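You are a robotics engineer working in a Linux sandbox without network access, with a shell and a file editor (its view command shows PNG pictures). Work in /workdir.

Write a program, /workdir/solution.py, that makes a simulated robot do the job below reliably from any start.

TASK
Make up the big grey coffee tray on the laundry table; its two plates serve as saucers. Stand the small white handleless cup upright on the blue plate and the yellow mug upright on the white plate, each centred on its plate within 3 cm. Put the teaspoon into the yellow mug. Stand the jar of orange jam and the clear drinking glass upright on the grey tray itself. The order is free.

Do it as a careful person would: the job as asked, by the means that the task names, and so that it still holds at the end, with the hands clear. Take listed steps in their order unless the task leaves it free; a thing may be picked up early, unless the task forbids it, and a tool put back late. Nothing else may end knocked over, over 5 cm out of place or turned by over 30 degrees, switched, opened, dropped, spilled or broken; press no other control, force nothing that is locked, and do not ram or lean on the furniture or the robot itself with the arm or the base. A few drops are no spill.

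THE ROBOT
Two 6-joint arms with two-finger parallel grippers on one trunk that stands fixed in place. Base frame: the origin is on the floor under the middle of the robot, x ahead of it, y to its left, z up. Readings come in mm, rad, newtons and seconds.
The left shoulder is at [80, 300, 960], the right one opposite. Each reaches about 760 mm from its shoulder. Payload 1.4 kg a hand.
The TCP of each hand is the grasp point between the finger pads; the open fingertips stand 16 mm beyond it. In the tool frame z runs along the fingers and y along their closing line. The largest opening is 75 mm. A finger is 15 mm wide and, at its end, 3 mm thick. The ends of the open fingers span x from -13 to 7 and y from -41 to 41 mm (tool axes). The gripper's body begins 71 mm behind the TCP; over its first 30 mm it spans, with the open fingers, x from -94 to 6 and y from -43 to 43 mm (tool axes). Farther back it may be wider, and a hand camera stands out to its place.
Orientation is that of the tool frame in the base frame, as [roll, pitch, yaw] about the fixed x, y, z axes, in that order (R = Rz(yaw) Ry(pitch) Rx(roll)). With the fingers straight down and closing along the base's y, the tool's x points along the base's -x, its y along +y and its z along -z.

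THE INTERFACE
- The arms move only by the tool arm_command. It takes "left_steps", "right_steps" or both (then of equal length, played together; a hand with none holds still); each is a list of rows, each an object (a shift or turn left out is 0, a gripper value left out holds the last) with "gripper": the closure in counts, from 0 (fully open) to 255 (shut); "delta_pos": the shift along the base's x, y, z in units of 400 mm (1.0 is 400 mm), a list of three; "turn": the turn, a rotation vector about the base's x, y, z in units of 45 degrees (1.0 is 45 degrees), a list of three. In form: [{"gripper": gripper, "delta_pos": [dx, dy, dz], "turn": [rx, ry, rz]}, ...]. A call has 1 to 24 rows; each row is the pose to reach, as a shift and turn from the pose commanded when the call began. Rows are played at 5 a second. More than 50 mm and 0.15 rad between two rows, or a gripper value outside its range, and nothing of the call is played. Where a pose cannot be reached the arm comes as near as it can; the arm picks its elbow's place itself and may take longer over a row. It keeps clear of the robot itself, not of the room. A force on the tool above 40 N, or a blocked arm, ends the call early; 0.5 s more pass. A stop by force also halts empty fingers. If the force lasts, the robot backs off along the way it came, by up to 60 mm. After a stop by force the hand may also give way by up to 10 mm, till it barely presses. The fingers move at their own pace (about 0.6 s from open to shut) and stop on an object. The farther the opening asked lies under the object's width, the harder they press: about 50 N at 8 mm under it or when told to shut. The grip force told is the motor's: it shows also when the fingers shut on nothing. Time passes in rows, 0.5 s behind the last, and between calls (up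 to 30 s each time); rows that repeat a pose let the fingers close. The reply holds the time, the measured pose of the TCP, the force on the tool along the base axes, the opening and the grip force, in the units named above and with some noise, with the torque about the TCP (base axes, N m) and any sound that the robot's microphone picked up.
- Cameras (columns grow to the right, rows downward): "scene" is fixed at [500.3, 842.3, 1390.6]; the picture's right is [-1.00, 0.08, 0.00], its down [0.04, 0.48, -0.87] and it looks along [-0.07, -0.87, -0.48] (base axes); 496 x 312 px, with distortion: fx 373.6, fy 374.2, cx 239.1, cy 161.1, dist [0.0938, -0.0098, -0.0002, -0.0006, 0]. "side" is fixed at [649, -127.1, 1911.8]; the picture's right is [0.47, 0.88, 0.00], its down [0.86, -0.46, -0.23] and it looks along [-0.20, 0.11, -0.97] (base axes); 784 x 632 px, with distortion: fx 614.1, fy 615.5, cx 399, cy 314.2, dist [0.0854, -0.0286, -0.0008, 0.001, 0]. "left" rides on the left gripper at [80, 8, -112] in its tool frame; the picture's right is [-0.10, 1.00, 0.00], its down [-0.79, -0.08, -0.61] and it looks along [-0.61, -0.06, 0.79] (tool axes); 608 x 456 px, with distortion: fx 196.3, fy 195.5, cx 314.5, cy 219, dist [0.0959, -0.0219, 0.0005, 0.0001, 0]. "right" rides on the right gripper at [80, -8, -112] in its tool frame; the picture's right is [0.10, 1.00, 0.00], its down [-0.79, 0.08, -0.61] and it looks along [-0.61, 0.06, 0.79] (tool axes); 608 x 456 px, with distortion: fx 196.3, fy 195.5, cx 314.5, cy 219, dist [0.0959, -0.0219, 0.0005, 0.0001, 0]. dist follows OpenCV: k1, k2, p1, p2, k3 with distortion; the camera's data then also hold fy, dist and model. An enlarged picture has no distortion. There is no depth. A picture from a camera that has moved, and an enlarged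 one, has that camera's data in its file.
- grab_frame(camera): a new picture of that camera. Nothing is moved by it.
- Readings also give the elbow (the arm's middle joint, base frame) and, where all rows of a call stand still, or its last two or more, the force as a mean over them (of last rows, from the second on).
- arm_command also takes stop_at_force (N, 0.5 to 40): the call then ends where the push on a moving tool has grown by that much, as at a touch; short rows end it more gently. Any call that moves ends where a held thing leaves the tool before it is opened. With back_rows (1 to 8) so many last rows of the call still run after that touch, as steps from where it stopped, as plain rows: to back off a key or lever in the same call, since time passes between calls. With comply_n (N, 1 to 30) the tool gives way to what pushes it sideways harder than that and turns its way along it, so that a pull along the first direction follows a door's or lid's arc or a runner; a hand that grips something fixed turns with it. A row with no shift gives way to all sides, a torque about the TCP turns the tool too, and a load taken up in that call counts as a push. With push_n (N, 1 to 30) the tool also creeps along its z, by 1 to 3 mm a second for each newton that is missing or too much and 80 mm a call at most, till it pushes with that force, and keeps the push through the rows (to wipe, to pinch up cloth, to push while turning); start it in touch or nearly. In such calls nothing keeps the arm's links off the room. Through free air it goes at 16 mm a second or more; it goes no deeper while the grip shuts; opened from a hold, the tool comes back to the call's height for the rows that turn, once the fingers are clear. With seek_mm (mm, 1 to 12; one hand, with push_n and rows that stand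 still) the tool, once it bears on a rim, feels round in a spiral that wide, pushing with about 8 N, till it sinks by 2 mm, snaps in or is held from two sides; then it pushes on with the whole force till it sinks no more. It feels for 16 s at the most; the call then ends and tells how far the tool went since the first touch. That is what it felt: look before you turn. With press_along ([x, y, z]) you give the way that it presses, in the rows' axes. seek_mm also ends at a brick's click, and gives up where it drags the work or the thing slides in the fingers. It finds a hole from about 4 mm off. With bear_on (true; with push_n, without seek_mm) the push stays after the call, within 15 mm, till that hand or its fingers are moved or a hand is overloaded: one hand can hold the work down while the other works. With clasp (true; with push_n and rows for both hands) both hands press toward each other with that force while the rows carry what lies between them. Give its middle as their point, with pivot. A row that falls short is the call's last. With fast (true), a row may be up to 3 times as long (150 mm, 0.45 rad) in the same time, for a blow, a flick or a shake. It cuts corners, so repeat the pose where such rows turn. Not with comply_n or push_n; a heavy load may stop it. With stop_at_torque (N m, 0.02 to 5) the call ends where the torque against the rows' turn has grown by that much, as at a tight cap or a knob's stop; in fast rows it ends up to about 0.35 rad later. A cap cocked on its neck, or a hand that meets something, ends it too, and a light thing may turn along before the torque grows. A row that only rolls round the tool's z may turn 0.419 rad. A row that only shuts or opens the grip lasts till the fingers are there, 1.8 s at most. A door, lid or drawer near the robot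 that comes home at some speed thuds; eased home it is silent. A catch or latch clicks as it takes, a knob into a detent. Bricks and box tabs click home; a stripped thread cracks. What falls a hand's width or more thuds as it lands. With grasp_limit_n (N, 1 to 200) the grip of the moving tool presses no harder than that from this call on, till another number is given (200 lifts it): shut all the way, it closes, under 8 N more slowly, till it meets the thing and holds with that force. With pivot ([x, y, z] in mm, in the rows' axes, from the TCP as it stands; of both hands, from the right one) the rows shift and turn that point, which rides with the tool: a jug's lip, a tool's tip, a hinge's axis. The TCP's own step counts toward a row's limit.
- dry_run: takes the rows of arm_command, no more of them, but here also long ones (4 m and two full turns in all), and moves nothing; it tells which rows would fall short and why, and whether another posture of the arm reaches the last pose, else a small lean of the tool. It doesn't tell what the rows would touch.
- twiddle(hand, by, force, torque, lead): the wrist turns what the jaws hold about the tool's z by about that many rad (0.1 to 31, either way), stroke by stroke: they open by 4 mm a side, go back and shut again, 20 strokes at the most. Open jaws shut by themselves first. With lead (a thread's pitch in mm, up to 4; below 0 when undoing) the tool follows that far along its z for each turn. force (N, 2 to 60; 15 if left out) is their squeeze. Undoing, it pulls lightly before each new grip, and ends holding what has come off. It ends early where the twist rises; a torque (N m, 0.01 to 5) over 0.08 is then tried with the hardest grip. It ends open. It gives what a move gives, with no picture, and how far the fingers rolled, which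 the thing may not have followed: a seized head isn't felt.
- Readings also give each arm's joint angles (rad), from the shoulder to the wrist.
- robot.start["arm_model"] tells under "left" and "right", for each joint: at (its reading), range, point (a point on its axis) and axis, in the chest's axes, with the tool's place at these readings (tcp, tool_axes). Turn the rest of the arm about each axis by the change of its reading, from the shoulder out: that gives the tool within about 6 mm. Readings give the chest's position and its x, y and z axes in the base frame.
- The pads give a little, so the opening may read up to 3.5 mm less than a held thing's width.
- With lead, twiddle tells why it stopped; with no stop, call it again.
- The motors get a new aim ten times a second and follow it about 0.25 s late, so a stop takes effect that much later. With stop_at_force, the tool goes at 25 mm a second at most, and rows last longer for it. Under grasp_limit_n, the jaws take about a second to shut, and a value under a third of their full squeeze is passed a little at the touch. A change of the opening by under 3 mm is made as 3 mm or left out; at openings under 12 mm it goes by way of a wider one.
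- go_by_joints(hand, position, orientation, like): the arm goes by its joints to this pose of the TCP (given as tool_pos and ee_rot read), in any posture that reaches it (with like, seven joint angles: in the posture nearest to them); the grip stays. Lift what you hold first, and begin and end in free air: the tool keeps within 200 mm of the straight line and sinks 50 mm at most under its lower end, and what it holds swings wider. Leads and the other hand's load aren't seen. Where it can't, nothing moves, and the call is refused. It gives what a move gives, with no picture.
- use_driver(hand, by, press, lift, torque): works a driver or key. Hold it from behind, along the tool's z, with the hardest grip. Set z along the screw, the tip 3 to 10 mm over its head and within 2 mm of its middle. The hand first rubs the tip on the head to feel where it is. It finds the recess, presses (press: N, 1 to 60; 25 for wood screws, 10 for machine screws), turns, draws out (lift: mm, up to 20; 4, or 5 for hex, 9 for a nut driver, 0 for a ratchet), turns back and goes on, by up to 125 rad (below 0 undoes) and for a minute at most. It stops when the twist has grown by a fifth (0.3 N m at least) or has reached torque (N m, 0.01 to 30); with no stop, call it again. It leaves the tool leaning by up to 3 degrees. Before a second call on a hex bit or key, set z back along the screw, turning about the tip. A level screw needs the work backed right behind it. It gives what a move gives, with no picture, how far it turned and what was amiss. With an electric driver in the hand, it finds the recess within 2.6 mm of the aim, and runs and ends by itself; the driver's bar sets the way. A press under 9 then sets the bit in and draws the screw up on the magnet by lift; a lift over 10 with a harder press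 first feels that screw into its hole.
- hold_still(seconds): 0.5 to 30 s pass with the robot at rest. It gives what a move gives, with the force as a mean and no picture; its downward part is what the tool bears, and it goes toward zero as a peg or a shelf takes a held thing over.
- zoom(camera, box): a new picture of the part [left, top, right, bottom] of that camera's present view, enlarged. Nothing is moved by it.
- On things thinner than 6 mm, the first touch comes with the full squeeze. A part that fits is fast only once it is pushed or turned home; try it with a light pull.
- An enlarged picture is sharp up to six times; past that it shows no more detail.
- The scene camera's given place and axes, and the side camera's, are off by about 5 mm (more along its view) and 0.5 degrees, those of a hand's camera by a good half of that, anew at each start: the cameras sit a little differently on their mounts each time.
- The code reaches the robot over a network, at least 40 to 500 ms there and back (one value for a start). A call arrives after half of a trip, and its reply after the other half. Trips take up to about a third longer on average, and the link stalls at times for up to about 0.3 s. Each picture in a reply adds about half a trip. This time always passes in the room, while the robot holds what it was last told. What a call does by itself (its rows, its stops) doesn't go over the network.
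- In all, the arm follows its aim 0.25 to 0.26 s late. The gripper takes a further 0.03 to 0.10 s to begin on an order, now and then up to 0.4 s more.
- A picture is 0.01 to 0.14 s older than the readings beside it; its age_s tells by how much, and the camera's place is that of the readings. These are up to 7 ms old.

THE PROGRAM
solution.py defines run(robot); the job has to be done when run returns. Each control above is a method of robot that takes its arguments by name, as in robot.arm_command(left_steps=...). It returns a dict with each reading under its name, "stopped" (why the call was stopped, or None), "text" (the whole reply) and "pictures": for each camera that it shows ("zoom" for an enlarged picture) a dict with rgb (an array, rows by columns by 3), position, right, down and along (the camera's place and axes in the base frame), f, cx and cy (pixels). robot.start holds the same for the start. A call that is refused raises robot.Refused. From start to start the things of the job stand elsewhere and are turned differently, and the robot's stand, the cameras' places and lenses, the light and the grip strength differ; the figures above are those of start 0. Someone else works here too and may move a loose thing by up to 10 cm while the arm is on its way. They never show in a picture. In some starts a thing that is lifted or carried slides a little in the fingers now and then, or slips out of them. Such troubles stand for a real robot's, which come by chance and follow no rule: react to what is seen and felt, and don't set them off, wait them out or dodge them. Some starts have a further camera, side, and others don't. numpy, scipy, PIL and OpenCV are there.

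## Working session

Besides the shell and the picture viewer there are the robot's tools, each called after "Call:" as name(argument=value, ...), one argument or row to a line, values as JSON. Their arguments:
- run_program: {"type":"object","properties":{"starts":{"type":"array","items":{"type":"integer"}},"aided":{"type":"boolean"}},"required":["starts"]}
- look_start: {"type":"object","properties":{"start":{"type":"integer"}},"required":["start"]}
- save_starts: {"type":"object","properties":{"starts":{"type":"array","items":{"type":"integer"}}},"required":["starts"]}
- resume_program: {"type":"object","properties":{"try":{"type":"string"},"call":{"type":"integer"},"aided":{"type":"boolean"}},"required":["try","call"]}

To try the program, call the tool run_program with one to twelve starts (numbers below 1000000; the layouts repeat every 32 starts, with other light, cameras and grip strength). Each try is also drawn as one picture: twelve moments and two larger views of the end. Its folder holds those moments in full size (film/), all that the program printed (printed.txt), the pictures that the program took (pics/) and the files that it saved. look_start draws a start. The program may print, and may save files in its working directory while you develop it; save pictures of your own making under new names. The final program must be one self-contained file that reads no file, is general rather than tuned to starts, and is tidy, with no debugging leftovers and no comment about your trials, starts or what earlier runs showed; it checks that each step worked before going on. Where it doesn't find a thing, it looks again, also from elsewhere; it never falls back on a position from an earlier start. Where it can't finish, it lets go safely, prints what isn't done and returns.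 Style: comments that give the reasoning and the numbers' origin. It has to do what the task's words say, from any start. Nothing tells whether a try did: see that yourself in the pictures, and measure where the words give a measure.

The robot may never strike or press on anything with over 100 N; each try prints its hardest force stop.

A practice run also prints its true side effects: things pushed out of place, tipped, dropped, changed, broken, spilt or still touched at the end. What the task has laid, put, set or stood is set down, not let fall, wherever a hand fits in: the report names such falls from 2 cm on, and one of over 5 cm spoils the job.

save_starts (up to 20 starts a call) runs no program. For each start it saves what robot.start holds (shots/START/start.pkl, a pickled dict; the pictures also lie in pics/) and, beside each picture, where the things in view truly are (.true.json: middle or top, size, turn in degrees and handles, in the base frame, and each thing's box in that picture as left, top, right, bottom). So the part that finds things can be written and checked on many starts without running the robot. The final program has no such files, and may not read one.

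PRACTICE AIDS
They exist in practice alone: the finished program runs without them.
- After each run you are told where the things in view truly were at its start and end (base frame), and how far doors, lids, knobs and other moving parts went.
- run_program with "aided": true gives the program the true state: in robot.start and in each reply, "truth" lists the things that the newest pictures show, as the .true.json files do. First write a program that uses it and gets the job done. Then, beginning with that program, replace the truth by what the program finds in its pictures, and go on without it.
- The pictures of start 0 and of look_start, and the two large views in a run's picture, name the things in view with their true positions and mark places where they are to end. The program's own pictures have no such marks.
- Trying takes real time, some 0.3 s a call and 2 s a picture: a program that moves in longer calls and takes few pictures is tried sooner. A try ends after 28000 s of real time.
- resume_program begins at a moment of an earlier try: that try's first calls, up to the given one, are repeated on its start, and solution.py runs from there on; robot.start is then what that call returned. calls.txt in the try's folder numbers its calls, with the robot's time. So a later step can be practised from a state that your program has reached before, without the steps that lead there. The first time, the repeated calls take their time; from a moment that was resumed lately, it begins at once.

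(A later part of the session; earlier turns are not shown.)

View /workdir/v/a.png

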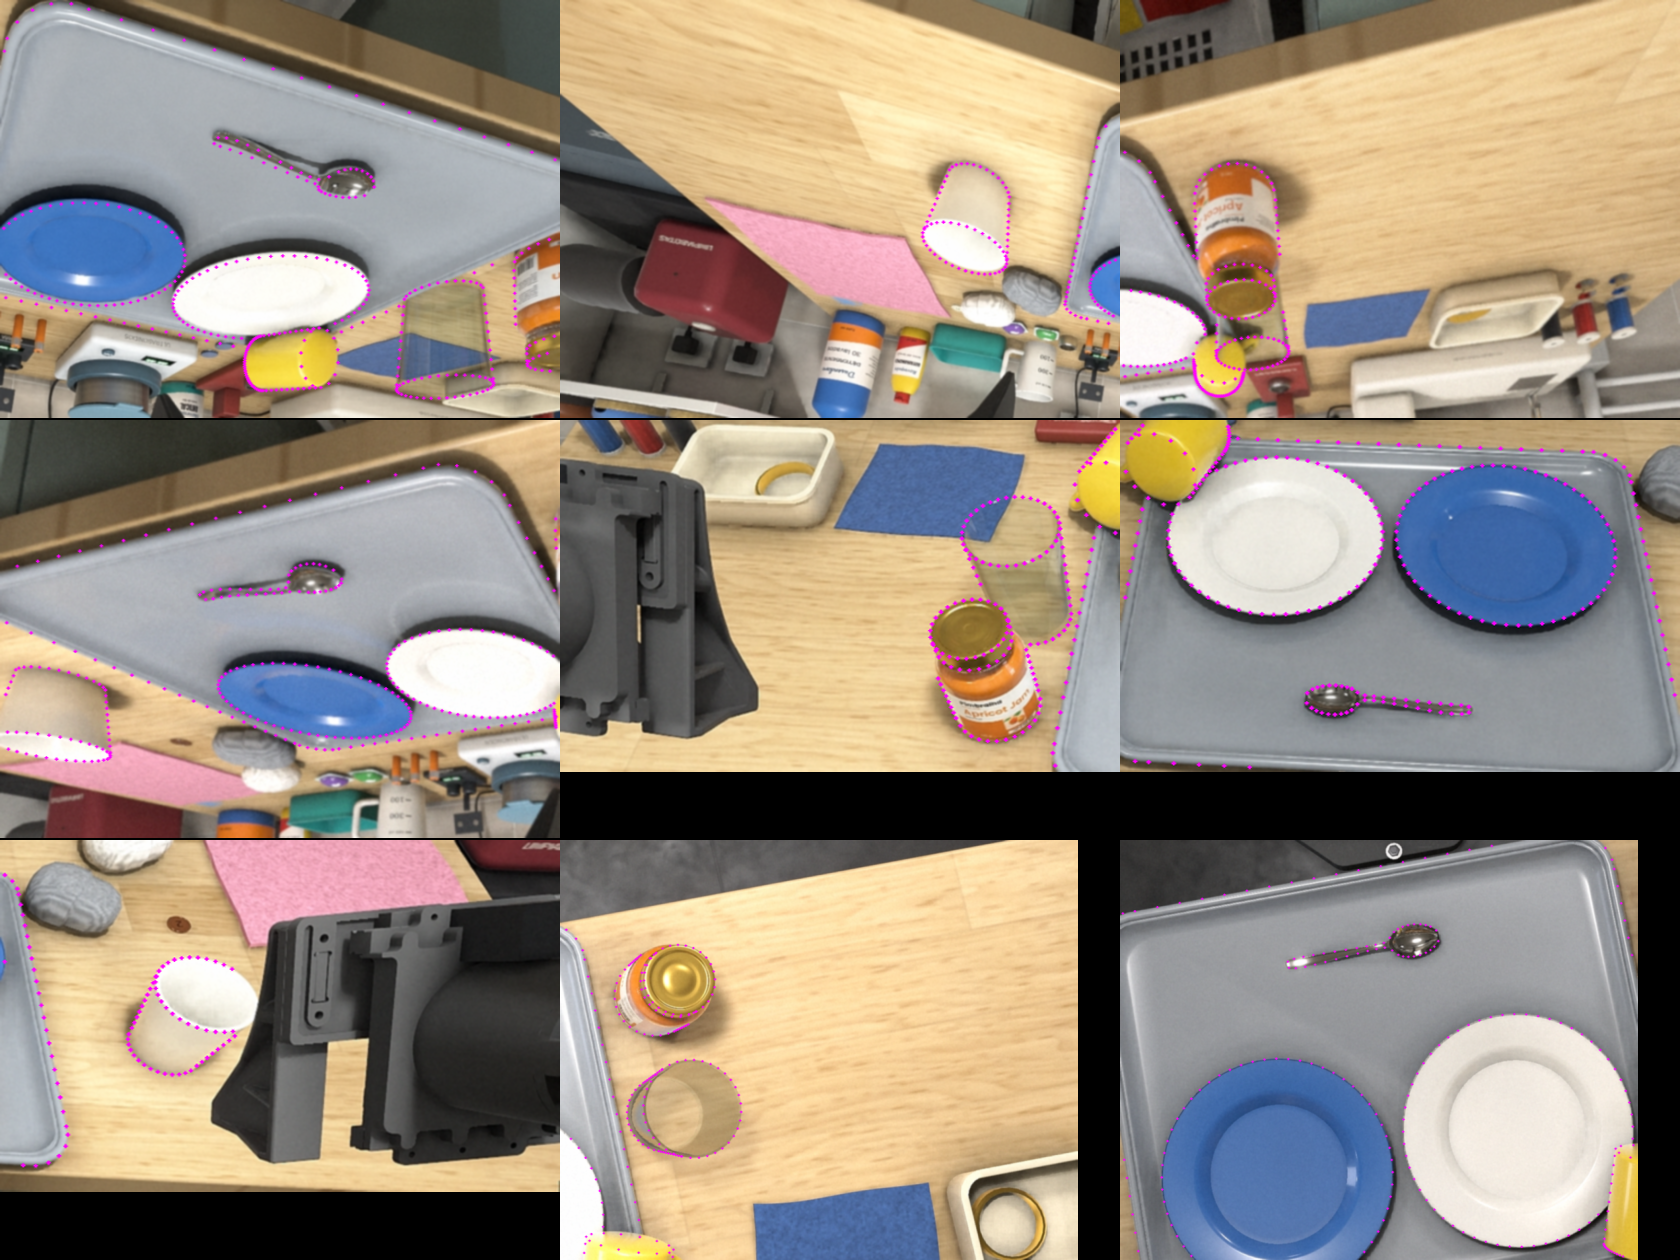

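```bash
cd /workdir && wc -l src/*.py && cat src/a_geometry.py src/b_shapes.py
```

```text
  175 src/a_geometry.py
  211 src/b_shapes.py
  268 src/c_vision.py
  399 src/d_world.py
  146 src/e_arm.py
  189 src/f_plan.py
  310 src/g_job.py
   98 src/z_dev.py
 1796 total
"""Makes up the coffee tray: cup and mug on their plates, spoon in the mug, jar and glass on the tray.

The arms' readings are off by degrees, so nothing rests on them alone. Outline models of the things are
fitted to the pictures, and one Kalman filter holds both the things' places and the errors of arms and
cameras. Every move is planned from that estimate, and every step is checked by a new look.

Lengths are in mm, angles in rad, poses are 4x4 matrices (or stacks of them) in the base frame.
"""
import functools
import itertools

import cv2
import numpy as np
from numpy.linalg import inv, norm
from scipy.sparse.csgraph import dijkstra
from scipy.spatial.distance import cdist
from scipy.spatial.transform import Rotation

DEG = np.pi / 180
X, Y, Z = 0, 1, 2
UP = np.array([0.0, 0.0, 1.0])


class Trouble(Exception):
    """A step did not go as planned; the caller looks again and starts it anew."""


# ---------------------------------------------------------------------------------------------- geometry

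def vectors(*parts):
    """Stacks coordinates, numbers or arrays alike, along a new last axis."""
    return np.stack(np.broadcast_arrays(*parts), -1).astype(float)


def grid(*values):
    """All combinations of the values, one array per argument."""
    return [v.ravel() for v in np.meshgrid(*values, indexing='ij')]


def chunks(array, size):
    """Parts of a long array, so that the work on it needs little memory."""
    return np.array_split(array, len(array) // size + 1)


def shift(x=0, y=0, z=0):
    offset = vectors(x, y, z)
    pose = np.tile(np.eye(4), offset.shape[:-1] + (1, 1))
    pose[..., :3, 3] = offset
    return pose


def spin(axis, angle):
    i, j = (axis + 1) % 3, (axis + 2) % 3
    pose = np.tile(np.eye(4), np.shape(angle) + (1, 1))
    pose[..., i, i] = pose[..., j, j] = np.cos(angle)
    pose[..., j, i] = np.sin(angle)
    pose[..., i, j] = -np.sin(angle)
    return pose


def frame(position, rotation_vector):
    pose = shift(*position)
    pose[:3, :3] = Rotation.from_rotvec(rotation_vector).as_matrix()
    return pose


def place_of(pose):
    return pose[..., :3, 3]


def turn_between(a, b):
    """The rotation vector, in base axes, that turns pose a into pose b."""
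    return Rotation.from_matrix(b[..., :3, :3] @ a[..., :3, :3].swapaxes(-1, -2)).as_rotvec()


def transform(pose, points):
    return points @ pose[..., :3, :3].swapaxes(-1, -2) + pose[..., None, :3, 3]


def blend(a, b, share):
    """The pose that share of the way from a to b, on a straight line."""
    pose = frame((0, 0, 0), share * turn_between(a, b)) @ a
    pose[:3, 3] = place_of(a) + share * (place_of(b) - place_of(a))
    return pose


def raised(poses, height, up=UP):
    return shift(*np.multiply.outer(up, height)) @ poses


def heading_of(vector):
    return np.arctan2(vector[..., Y], vector[..., X])


def levelled(pose, height):
    """The same place and heading, but upright at that height."""
    return shift(*place_of(pose)[:2], height) @ spin(Z, heading_of(pose[:3, X]))


def pointing(heading, tilt, roll=0):
    """Fingers tilted from straight down toward the heading, with the hand's camera trailing."""
    return spin(Z, heading) @ spin(Y, np.pi - tilt) @ spin(X, roll)


# ------------------------------------------------------------------------------------------------ the arm
# Link lengths and joint ranges are those of robot.start["arm_model"], less its fixed third joint.
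# side is +1 for the left arm and -1 for its mirror image.

UPPER_ARM, FOREARM, FOREARM_KINK, NECK, SHOULDER_OFFSET = 264.0, 252.2, 0.2402, 74.0, 20.0
WRIST = np.array([-44.0, 0.0, -166.3])
JOINT_LOW = np.array([-2.58, -1.535, 0.035, -1.535, 0.035, -2.059])
JOINT_HIGH = np.array([3.01, 2.059, 3.054, 1.535, 3.106, 2.059])


def arm_root(side):
    return np.array([60.0, 300.0 * side, 960.0])


def forward(joints, side):
    """The frames of shoulder, elbow, neck, wrist and tool at these joint angles."""
    q = np.moveaxis(joints, -1, 0)
    shoulder = shift(*arm_root(side)) @ spin(Z, -side * q[0]) @ shift(SHOULDER_OFFSET) @ spin(Y, q[1])
    elbow = shoulder @ shift(z=UPPER_ARM) @ spin(Y, q[2] - FOREARM_KINK)
    neck = elbow @ shift(z=FOREARM) @ spin(Y, q[3] + FOREARM_KINK)
    wrist = neck @ shift(z=NECK) @ spin(X, side * (np.pi / 2 - q[4])) @ spin(Z, -side * q[5])
    return shoulder, elbow, neck, wrist, wrist @ shift(*-WRIST)


def inverse(tool, side):
    """Elbow-up joint angles for tool poses; a pose out of reach gives a stretched elbow."""
    wrist = place_of(tool @ shift(*WRIST)) - arm_root(side)
    heading = heading_of(wrist)
    local = spin(Z, -heading) @ tool
    pitch = np.arctan2(local[..., X, Z], local[..., Z, Z]) % (2 * np.pi)
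    local = spin(Y, -pitch) @ local
    swing = np.arctan2(-local[..., Y, Z], local[..., Z, Z])
    roll = np.arctan2(-local[..., X, Y], local[..., X, X])
    out = norm(wrist[..., :2], axis=-1) - SHOULDER_OFFSET - NECK * np.sin(pitch)
    up = wrist[..., Z] - NECK * np.cos(pitch)
    bend = np.arccos(np.clip((out**2 + up**2 - UPPER_ARM**2 - FOREARM**2) / (2 * UPPER_ARM * FOREARM), -1, 1))
    lift = np.arctan2(out, up) - np.arctan2(FOREARM * np.sin(bend), UPPER_ARM + FOREARM * np.cos(bend))
    elbow = bend + FOREARM_KINK
    return vectors(-side * heading, lift, elbow, pitch - lift - elbow, np.pi / 2 - side * swing, -side * roll)


def joint_room(joints):
    """How far the nearest joint is from its stop; an elbow bent by under 0.25 rad counts as at a stop."""
    room = np.minimum(joints - JOINT_LOW, JOINT_HIGH - joints).min(-1)
    return np.minimum(room, joints[..., 2] - FOREARM_KINK - 0.25)


def box(xs, ys, zs):
    return vectors(*grid(xs, ys, zs))


def filled(corners, spacing=14):
    """Points on all lines between the corners of a convex part: dense enough to stand for its surface."""
    lines = [np.linspace(a, b, int(norm(b - a) / spacing) + 2) for a, b in itertools.combinations(corners, 2)]
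    points = np.vstack(lines)
    _, first = np.unique(np.round(points / (0.7 * spacing)), axis=0, return_index=True)
    return np.vstack([corners, points[first]])


# The hand in its tool frame, from the gripper's description and measured in the cameras' pictures.
FINGERTIP, PADS = 16, 9
FINGER = filled(np.array([(6, 0, 16), (-6, 0, 16), (6, 3, 16), (-6, 3, 16), (15, 0, -45), (15, 22, -45),
                          (-45, 0, -32), (-45, 20, -32)], float), 8)
FINGER_ROOT = filled(box((-90, 16), (0, 26), (-62, -42)))
PALM = [filled(box((-96, 8), (-45, 45), (-101, -60))), filled(box((-77, -11), (-33, 33), (-240, -101)), 22)]
CAMERA_BRACKET = [filled(box((-15, 80), (-10, 10), (-126, -106))), filled(box((74, 106), (-24, 24), (-130, -96)))]
FULL_OPENING = 75.0


def fingers(opening):
    return [(part + (0, opening / 2, 0)) * (1, side, 1) for part in (FINGER, FINGER_ROOT) for side in (1, -1)]


# --------------------------------------------------------------------------------------------- the things
# Sizes come from fitting these outlines to enlarged pictures. Each shape has its origin under its middle.
# A colour is (log red/green, log blue/green), which shade and brightness hardly change.

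TABLE = 860.0
TRAY_FLOOR = TABLE + 4
PLATE_WELL = TRAY_FLOOR + 4.5


def arc(radius, height, middle, half, count):
    """Points and tangents of a level arc, for each of the middle angles."""
    angle = middle[:, None] + np.reshape(half, (-1, 1)) * (2 * np.arange(count) + 1 - count) / count
    cos, sin = np.cos(angle), np.sin(angle)
    return vectors(radius * cos, radius * sin, height), vectors(-sin, cos, 0)


def stroke(start, end, count):
    """Points and tangents of straight lines."""
    start, along = np.atleast_2d(start)[:, None], np.atleast_2d(np.subtract(end, start))[:, None]
    points = start + along * (np.arange(count)[:, None] + 0.5) / count
    return points, np.broadcast_to(along / norm(along, axis=-1, keepdims=True), points.shape)


def joined(pieces):
    return [np.concatenate(column, 1) for column in zip(*pieces)]


def beaded(points, tangents, eyes, bead):
    """A rolled edge shows its outline one bead radius outside of its centre line."""
    outward = np.cross(tangents, eyes[:, None] - points)
    return points + bead * outward / norm(outward, axis=-1, keepdims=True), tangents


class Shape:
    radius = height = 0      # of the upright cylinder that holds it
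    usual = 0                # the evidence that it gives where it truly is; wrong places give under half of it
    colour = None
    turns = 0                # range of headings that look different
    falls = ()               # the ways it can lie after a fall, before it has rocked into rest
    tall = False             # hides what lies behind it
    faint = False            # needs an enlargement even from close by
    signed = False           # its contrast is one number that is higher inside, which tells it from shadows

    def contrast(self, view):
        """The picture in which its edges are sought."""
        return view.image

    def outline(self, eyes):
        """Edge points and their tangents as seen from each of the eyes, all in the shape's own frame."""
        raise NotImplementedError

    def skin(self, eyes):
        """Points that show the shape's colour to each of the eyes."""
        raise NotImplementedError

    def surface(self):
        """Points that enclose the shape."""
        return arc(self.radius, self.height, np.zeros(1), np.pi, 20)[0][0]

    def holds(self, hold, opening):
        """The poses, in the tool's frame, that the shape may take when the fingers close on it in this one."""
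        return shift(z=np.array([0, 14])) @ hold


class Vessel(Shape):
    """A cone from foot to rim."""
    tall, falls = True, (np.eye(4), spin(Y, np.pi / 2))

    def __init__(self, foot, rim, height, wall, colour, usual):
        self.foot, self.radius, self.height, self.wall = foot, rim, height, wall
        self.colour, self.usual, self.faint = colour, usual, usual < 0.25
        self.flare = np.arctan2(rim - foot, height)

    @staticmethod
    def flanks(eyes, low, high, count):
        """The two lines where the eyes graze a cone between two (radius, height), and the side seen between."""
        (r0, z0), (r1, z1) = low, high
        facing = heading_of(eyes)
        at_eye_level = r0 + (r1 - r0) / (z1 - z0) * (eyes[:, Z] - z0)
        half = np.arccos(np.clip(at_eye_level / (norm(eyes[:, :2], axis=1) + 1e-6), -1, 0.95))
        lines = [stroke(vectors(r0 * np.cos(a), r0 * np.sin(a), z0), vectors(r1 * np.cos(a), r1 * np.sin(a), z1), count)
                 for a in (facing + half, facing - half)]
        return lines, facing, half

    def outline(self, eyes):
        lines, facing, half = self.flanks(eyes, (self.foot, 3), (self.radius, self.height), 10)
        return joined(lines + [arc(self.foot, 1, facing, np.where(eyes[:, Z] < 0, np.pi, half), 14),
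                               arc(self.radius, self.height, facing, np.where(eyes[:, Z] > self.height, np.pi, half), 36)])

    def surface(self):
        share, angle = grid(np.linspace(0, 1, 6), np.arange(0, 360, 22.5) * DEG)
        radius = self.foot + (self.radius - self.foot) * share
        return vectors(radius * np.cos(angle), radius * np.sin(angle), self.height * share)

    def mouth(self):
        return arc(self.radius - self.wall - 2, self.height, np.zeros(1), np.pi, 20)[0][0]

    def skin(self, eyes):
        facing = heading_of(eyes)
        return joined([arc(self.foot + (self.radius - self.foot) * share, self.height * share, facing, 1.0, 5)
                       for share in (0.3, 0.75)])[0]


class Jar(Vessel):
    LID_RADIUS, LID_LOW, LID_TOP = 29.4, 92.3, 106.0

    def outline(self, eyes):
        body, facing, half = self.flanks(eyes, (self.radius, 8), (self.radius, 70), 8)
        lid, _, lid_half = self.flanks(eyes, (self.LID_RADIUS, self.LID_LOW), (self.LID_RADIUS, self.LID_TOP), 2)
        top_half = np.where(eyes[:, Z] > self.LID_TOP, np.pi, lid_half)
        return joined(body + lid + [arc(self.foot, 5, facing, np.where(eyes[:, Z] < 0, np.pi, half), 14),
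                                    arc(self.LID_RADIUS, self.LID_TOP, facing, top_half, 28),
                                    arc(self.LID_RADIUS, self.LID_LOW, facing, lid_half, 12)])


class Plate(Shape):
    radius, height, usual, signed = 100, 22, 0.55, True
    PROFILE = (57, 72, 100), (4.5, 13, 20)       # its top's height by the distance from its middle

    def __init__(self, colour, channels):
        self.colour, self.channels = colour, np.float32(channels)

    def contrast(self, view):
        return view.image @ self.channels

    def outline(self, eyes):
        return beaded(*arc(98.5, 18.6, np.zeros(len(eyes)), np.pi, 60), eyes, 1.0)

    def skin(self, eyes):
        return arc(80, 15, np.zeros(len(eyes)), np.pi, 16)[0]


class Tray(Shape):
    HALF, CORNER, BEAD_HEIGHT, BEAD = np.array([185.5, 230.4]), 33.6, 15.9, 4.9
    FLAT = np.array([170.0, 215.0])
    PROFILE = (0, 12, 20), (4, 21, 21)           # its top's height by the distance beyond the flat
    radius, height, turns, usual, signed = 290, 21, np.pi, 0.35, True

    def contrast(self, view):
        return 100 * (view.hue[..., 1] - view.hue[..., 0])     # grey against wood, lit or shaded

    def outline(self, eyes):
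        pieces = []
        for k, corner in enumerate(((1, 1), (-1, 1), (-1, -1), (1, -1))):
            points, tangents = arc(self.CORNER, self.BEAD_HEIGHT, np.array([(k + 0.5) * np.pi / 2]), np.pi / 4, 5)
            pieces.append((points + np.append((self.HALF - self.CORNER) * corner, 0), tangents))
        pieces += [stroke(pieces[k - 1][0][0, -1], pieces[k][0][0, 0], 20) for k in range(4)]
        points, tangents = (np.repeat(part, len(eyes), 0) for part in joined(pieces))
        return beaded(points, tangents, eyes, self.BEAD)


class Spoon(Shape):
    # Along its x from the handle's end to the bowl's tip, as it lies: x, half width, height of the edges,
    # and how far the underside hangs below them.
    PROFILE = np.array([(-70, 1.5, 2.8, 1.6), (-66, 4, 2.3, 1.6), (-58, 4.7, 1.8, 1.6), (-49, 4.5, 2.4, 1.6),
                        (-40, 4.2, 3.5, 1.6), (-30, 3.7, 5.4, 1.6), (-20, 3.2, 7.3, 1.6), (-10, 2.7, 9.2, 1.6),
                        (0, 2.2, 11, 1.6), (8, 2, 12.4, 1.6), (16, 1.9, 13.4, 1.6), (23, 2.5, 13, 1.6),
                        (28, 9, 10.5, 3), (32, 11.8, 9.5, 5), (36, 13.2, 9, 6.5), (41, 14.1, 8.7, 7.8),
                        (46, 14.4, 8.6, 8.6), (52, 13.7, 8.6, 8.4), (57, 12.3, 8.6, 7.6), (61, 10.5, 8.7, 6.4),
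                        (65, 7.8, 8.9, 4.5), (69.5, 2, 9.2, 1.2)])
    SPINE = PROFILE[:, :3] * (1, 0, 1)
    GRIP = shift(-32, 0, 4.6) @ spin(Y, -0.2)      # where the handle is taken, with x along it
    falls = np.eye(4), spin(X, np.pi)
    radius, height, turns, usual, faint = 70, 14, 2 * np.pi, 0.26, True

    def outline(self, eyes):
        x, half_width, height, depth = self.PROFILE.T
        pieces = []
        for side in (1, -1):       # each cross section is half an ellipse, which the eye grazes on both sides
            across = side * half_width * (eyes[:, Z:] - height)
            under = np.maximum(side * depth * eyes[:, Y:Z], 0)
            scale = np.hypot(across, under) + 1e-9
            line = vectors(x, half_width * across / scale, height - depth * under / scale)
            along = np.diff(line, axis=1)
            pieces.append((line[:, 1:] - along / 2, along / norm(along, axis=-1, keepdims=True)))
        return joined(pieces)

    def surface(self):
        return np.vstack([self.PROFILE[:, :3], self.PROFILE[:, :3] * (1, -1, 1), [(46, 0, 0)]])

    def holds(self, hold, opening):
        """Pinched by its edges (7 mm apart), the flat handle may roll until the pads lie on its faces (1.5 mm)."""
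        grip = hold @ self.GRIP
        in_line = shift(grip[X, 3], 0, PADS) @ spin(Y, np.arctan2(-grip[Z, X], grip[X, X]))
        holds = in_line @ spin(X, np.arange(4) * np.pi / 2) @ inv(self.GRIP)
        return holds[(np.abs(holds[:, Y, Z]) > 0.5) == (opening < 3.5)]


class Fingers(Shape):
    """The open fingers' edges as their own camera sees them; they tell how that camera sits on its mount."""
    EDGES = np.array([[(-10, 37, 11), (-40, 38.3, -26)], [(6, 40, 14), (10, 41, -10)], [(10.5, 41, -14), (14, 45, -35)]])

    def outline(self, eyes):
        return joined([stroke(*(edge * (1, side, 1)), 10) for edge in self.EDGES for side in (1, -1)])


SHAPES = {
    'blue plate': Plate((-0.42, 0.38), (-1, 0, 1)),
    'white plate': Plate((0.0, -0.02), (0.4, 0.4, 0.4)),
    'tray': Tray(),
    'mug': Vessel(36.6, 37.4, 82, 4, (0.19, -0.92), 0.37),
    'jar': Jar(35.8, 36.2, 106, 0, (0.4, -0.55), 0.29),
    'cup': Vessel(33.9, 44.1, 79, 4, None, 0.36),
    'glass': Vessel(33.7, 40.0, 105, 2, None, 0.23),
    'spoon': Spoon(),
}
# The mug's handle in the mug's frame: the middle line of its loop.
MUG_HANDLE = np.array([(50, 0, 68), (62, 0, 66), (70, 0, 56), (72, 0, 45), (69, 0, 33), (60, 0, 24), (50, 0, 21)], float)
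MUG_BOTTOM = 6.0
```

```bash
cd /workdir && cat src/c_vision.py
```

```text
# ------------------------------------------------------------------------------------------- the estimate

class Filter:
    """All that is not known exactly; each owner keeps a slot of indices into it.

    prior and cov hold what earlier pictures told; mean is the best guess with the present ones.
    """

    def __init__(self):
        self.mean, self.prior, self.cov = np.zeros(0), np.zeros(0), np.zeros((0, 0))

    def add(self, sigma, mean=0):
        slot = len(self.mean) + np.arange(len(sigma))
        self.mean, self.prior, self.cov = (np.pad(a, (0, len(slot))) for a in (self.mean, self.prior, self.cov))
        self.forget(slot, sigma)
        self.mean[slot] = self.prior[slot] = mean
        return slot

    def forget(self, slot, sigma, keep=0.0):
        """Fades a slot toward zero mean and the given spread."""
        self.mean[slot] *= keep
        self.prior[slot] *= keep
        self.cov[slot] *= keep
        self.cov[:, slot] *= keep
        self.loosen(slot, np.sqrt(1 - keep**2) * sigma)

    def loosen(self, slot, sigma):
        self.cov[slot, slot] += np.square(sigma)

    def twists(self, owner):
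        """How each unknown shifts and turns the owner's pose (6 rows, about the base's origin)."""
        result, back, step = np.zeros((6, len(self.mean))), inv(owner.pose()), 1e-5
        for i in owner.slots():
            self.mean[i] += step
            change = (owner.pose() @ back - np.eye(4)) / step
            self.mean[i] -= step
            result[:, i] = *change[:3, 3], change[2, 1], change[0, 2], change[1, 0]
        return result


def spread(mm, degrees):
    """Standard deviations of a pose's shift and turn."""
    return np.r_[np.broadcast_to(mm, 3), np.broadcast_to(degrees, 3) * DEG]


class Piece:
    """Something whose pose is estimated: fixed in the room, or riding on an arm's tool."""

    def __init__(self, state):
        self.state, self.slot = state, state.add(np.ones(6))
        self.anchor = self.arm = None

    def put(self, anchor, sigma, arm=None):
        self.anchor, self.arm = anchor, arm
        self.state.forget(self.slot, sigma)

    def slots(self):
        return np.r_[self.slot, self.arm.slots()] if self.arm else self.slot

    def local(self):
        """The pose in the frame that carries it."""
        return self.anchor @ frame(*self.state.mean[self.slot].reshape(2, 3))

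    def pose(self):
        return self.arm.pose() @ self.local() if self.arm else self.local()


class Thing(Piece):
    def __init__(self, state, name, shape):
        super().__init__(state)
        self.name, self.shape = name, shape
        self.lost = False    # its place is the last one known, and it was seen not to be there any more

    def rest(self, pose, mm=8.0):
        """Takes it to be at rest near this pose; if that is level, only its place and its heading are open."""
        level = spread((mm, mm, 0.3), (0.1, 0.1, 3 if self.shape.turns else 0.1))
        self.put(pose, level if pose[Z, Z] > 0.9999 else spread(6, 6))

    def place(self):
        return place_of(self.pose())

    def tilt(self):
        return np.arccos(min(self.pose()[Z, Z], 1))

    def moved_since(self, pose):
        """The motion that took it from that pose to its present one; a round thing's turn is left out."""
        if self.shape.turns:
            return self.pose() @ inv(pose)
        return frame(self.place(), np.cross(pose[:3, Z], self.pose()[:3, Z])) @ shift(*-place_of(pose))

    def missing(self):
        return self.anchor is None or self.lost

    def leans(self):
        """Whether it is the spoon and stands on end by itself, as it does in the mug."""
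        return self.name == 'spoon' and self.anchor is not None and self.arm is None and self.pose()[Z, X] < -0.7

    def way_in(self):
        """The side from which the fingers come: a vessel's mouth or lid, wherever that points."""
        return self.pose()[:3, Z] if self.shape.tall else UP

    def hull(self):
        return transform(self.pose(), self.shape.surface())


def camera_pose(picture):
    pose = shift(*picture['position'])
    pose[:3, :3] = Rotation.from_matrix(np.array([picture[k] for k in ('right', 'down', 'along')]).T).as_matrix()
    return pose


class View:
    """One picture, the camera that took it, and the edge maps made from it."""
    BINS = 8

    def __init__(self, picture, camera):
        self.camera = camera
        self.focal = np.array([picture['f'], picture.get('fy', picture['f'])])
        self.centre = np.array([picture['cx'], picture['cy']])
        self.lens = np.array(picture.get('dist', np.zeros(5)))
        self.size = np.array(picture['rgb'].shape[1::-1])
        self.image = cv2.GaussianBlur(picture['rgb'].astype(np.float32), (0, 0), 0.8)
        level = np.log(self.image + 12)      # the offset keeps the grain of dark parts out of the hue
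        self.hue = level[..., ::2] - level[..., 1:2]
        self.maps, self.covers, self.eye = (None,) * 4, {}, camera.pose()
        self.counted = set()      # the things whose edges in this picture the filter has taken in

    def project(self, points):
        """Pixels of points given in the camera's frame (OpenCV's lens model)."""
        ray = points[..., :2] / np.maximum(points[..., 2:], 1)
        r2 = np.minimum(ray[..., :1]**2 + ray[..., 1:]**2, 4)
        k1, k2, p1, p2 = self.lens[:4]
        bent = ray * (1 + k1 * r2 + k2 * r2**2 + 2 * (p2 * ray[..., :1] + p1 * ray[..., 1:])) + r2 * (p2, p1)
        return bent * self.focal + self.centre

    def silhouette(self, points):
        """The pixel polygon that a convex part covers, or None where it lies behind the camera."""
        points = transform(inv(self.eye), points)
        points = points[points[:, Z] > 8]
        return cv2.convexHull(np.clip(self.project(points), -9999, 9999).astype(np.int32)) if len(points) > 2 else None

    def free(self, thing, anywhere=False):
        """The pixels where this thing is not hidden by the robot or by a nearer thing, or by any if it may be anywhere."""
        def distance(piece):
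            return norm(piece.place() - place_of(self.eye))

        free = np.zeros(self.size[::-1], np.uint8)
        free[4:-4, 4:-4] = 1
        beneath = anywhere or not (thing.shape.tall or thing.arm or thing.place()[Z] > TABLE + 30)
        for other, polygons in self.covers.items():
            if other is thing or isinstance(thing.shape, Fingers):
                continue
            holder = other and (thing.name, other.name) == ('spoon', 'mug')
            if other is None or other.arm or holder or beneath or distance(other) < distance(thing):
                cover = np.zeros_like(free)
                for polygon in polygons:
                    cv2.fillConvexPoly(cover, polygon, 1)
                    cv2.polylines(cover, [polygon], True, 1, 5)
                mouth = self.silhouette(transform(other.pose(), other.shape.mouth())) if holder else None
                if mouth is not None:
                    cv2.fillConvexPoly(cover, mouth, 0)
                free &= 1 - cover
        return free

    def lookup(self, pixels):
        """Row and column indices; what lies outside the picture falls on its border, which is never free."""
        index = np.clip(pixels + 0.5, 0, self.size - 1).astype(np.int16)
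        return index[..., 1], index[..., 0]

    def edge_maps(self, shape, slack, low, high):
        """For each direction, in a part of the picture: how much more edge than usual lies within slack pixels."""
        layer = shape.contrast(self)[low[0]:high[0], low[1]:high[1]]
        dx, dy = (cv2.Sobel(layer, -1, i, 1 - i, scale=1 / 8) for i in (1, 0))
        angles = np.arange(2 * self.BINS if shape.signed else self.BINS, dtype=np.float32) * (np.pi / self.BINS)
        slopes = (dx * np.cos(angle) + dy * np.sin(angle) for angle in angles)
        slopes = [slope if shape.signed else np.sqrt(cv2.transform(slope * slope, np.ones((1, 3)))) for slope in slopes]
        maps = []
        for k, slope in enumerate(slopes):
            edge = np.maximum(slope - np.abs(slopes[k - self.BINS // 2]), 0)
            edge = cv2.dilate(edge / (edge + 6), np.ones((2 * slack - 1,) * 2))   # 6: a faint edge's slope
            edge = cv2.blur(edge, (slack // 2 * 2 + 1,) * 2)
            maps.append(np.int8(127 * (edge - cv2.blur(edge, (8 * slack + 9,) * 2))))
        return np.array(maps)

    def edges(self, shape, slack, directions, rows, columns):
        """The edge maps' values at these pixels; the latest maps are kept for the next question."""
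        slack = int(round(1.5 ** np.clip(np.round(np.log(slack) / np.log(1.5)), 0, 7)))
        first, last = np.array([rows.min(), columns.min()]), np.array([rows.max(), columns.max()])
        kind, low, high, maps = self.maps
        if kind != (shape, slack) or (first < low).any() or (last >= high).any():
            low, high = np.maximum(first - 6 * slack - 10, 0), last + 6 * slack + 10
            maps = self.edge_maps(shape, slack, low, high)
            self.maps = (shape, slack), low, high, maps
        return maps[directions % len(maps), rows - low[0], columns - low[1]] / np.float32(127)

    def likeness(self, pixels, colour):
        """1 where the pixels have that colour, falling to 0; the cameras' casts are about 0.05."""
        gap = norm(self.hue[self.lookup(pixels)] - colour, axis=-1)
        return np.exp(-0.5 * (gap / (0.1 + 0.3 * norm(colour)))**2)

    def marks(self, shape, seen_from, free, thin):
        """For poses in the camera's frame: the outline's directions and pixels, which show, and the colour evidence."""
        eyes = -(place_of(seen_from)[:, None] @ seen_from[:, :3, :3])[:, 0]
        points, tangents = (part[:, ::thin] for part in shape.outline(eyes))
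        pixels = self.project(transform(seen_from, points))
        along = self.project(transform(seen_from, points + tangents)) - pixels
        inward = np.int8(np.round(np.arctan2(-along[..., 0], along[..., 1]) * self.BINS / np.pi))
        rows, columns = self.lookup(pixels)
        colour = np.zeros(len(eyes))
        if shape.colour:
            pixels = self.project(transform(seen_from, shape.skin(eyes)))
            colour = 0.25 * ((self.likeness(pixels, shape.colour) - 0.5) * free[self.lookup(pixels)]).mean(1)
        return inward, rows, columns, free[rows, columns] > 0, colour

    def evidence(self, thing, poses, slack_mm, free, thin=1):
        """For each pose of the thing: the mean edge and colour evidence, and the share of its outline in sight."""
        shape, to_camera, result = thing.shape, inv(self.eye), np.zeros((2, len(poses)))
        origins = transform(to_camera, place_of(poses))
        margin = (shape.radius + shape.height) * self.focal / np.maximum(origins[:, Z:], 1)
        near = np.flatnonzero((origins[:, Z] > 30)
                              & (np.abs(self.project(origins) - self.size / 2) < self.size / 2 + margin).all(1))
        if len(near):
            parts = [self.marks(shape, to_camera @ poses[chunk], free, thin) for chunk in chunks(near, 1000)]
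            inward, rows, columns, shown, colour = map(np.concatenate, zip(*parts))
            edges = np.zeros(shown.shape, np.float32)
            if shown.any():
                slack = 1 + slack_mm * self.focal[0] / max(np.median(origins[near, Z]), 100)
                edges[shown] = self.edges(shape, slack, inward[shown], rows[shown], columns[shown])
            result[:, near] = edges.mean(1) + colour, shown.mean(1)
        return result

    def offsets(self, thing, reach, free):
        """Finds the edge beside each outline point, within about reach mm.

        Gives the points, their pixels per mm across the edge, the edge's offset in pixels and its weight.
        """
        pose, to_camera = thing.pose(), inv(self.eye)
        points, tangents = (part[0] for part in thing.shape.outline(place_of(inv(pose) @ self.eye)[None]))
        points, ahead = transform(pose, points), transform(pose, points + tangents)
        local = transform(to_camera, points)
        shown = (free[self.lookup(self.project(local))] > 0) & (local[:, Z] > 30)
        if shown.sum() < 6:
            return None
        points, local, ahead = points[shown], local[shown], ahead[shown]
        pixels = self.project(local)
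        along = self.project(transform(to_camera, ahead)) - pixels
        along /= norm(along, axis=1, keepdims=True) + 1e-9
        across = along[:, ::-1] * (1, -1)
        gain = np.stack([((self.project(local + axis) - pixels) * across).sum(1) for axis in to_camera[:3, :3].T], 1)
        scale = norm(gain, axis=1)
        width = np.hypot(reach * scale, 0.7)
        count = int(np.clip(3 * np.median(width), 4, 60))
        steps = np.arange(-count - 1, count + 2)
        line = pixels[:, None] + steps[:, None] * across[:, None]
        layer = thing.shape.contrast(self)
        profile = sum(cv2.remap(layer, (line + k * along[:, None]).astype(np.float32), None, cv2.INTER_LINEAR,
                                borderMode=cv2.BORDER_REPLICATE) for k in (-2, 0, 2)) / 3
        slope = profile[:, 2:] - profile[:, :-2]
        slope = np.maximum(slope, 0) if thing.shape.signed else norm(slope, axis=2)
        before, here, after, steps = slope[:, :-2], slope[:, 1:-1], slope[:, 2:], steps[2:-2]
        merit = (here >= after) * (here > before) * here**2 / (here**2 + 20**2)
        merit = merit * np.exp(-0.5 * (steps / width[:, None])**2)
        best = np.arange(len(points)), merit.argmax(1)
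        fine = 0.5 * (before - after)[best] / np.minimum((before - 2 * here + after)[best], -1e-3)
        # Neighbouring points err alike, so each counts a quarter; the models are good to 0.5 mm.
        return points, gain, steps[best[1]] + np.clip(fine, -1, 1), merit[best] / (4 * width**2 + scale**2)
```

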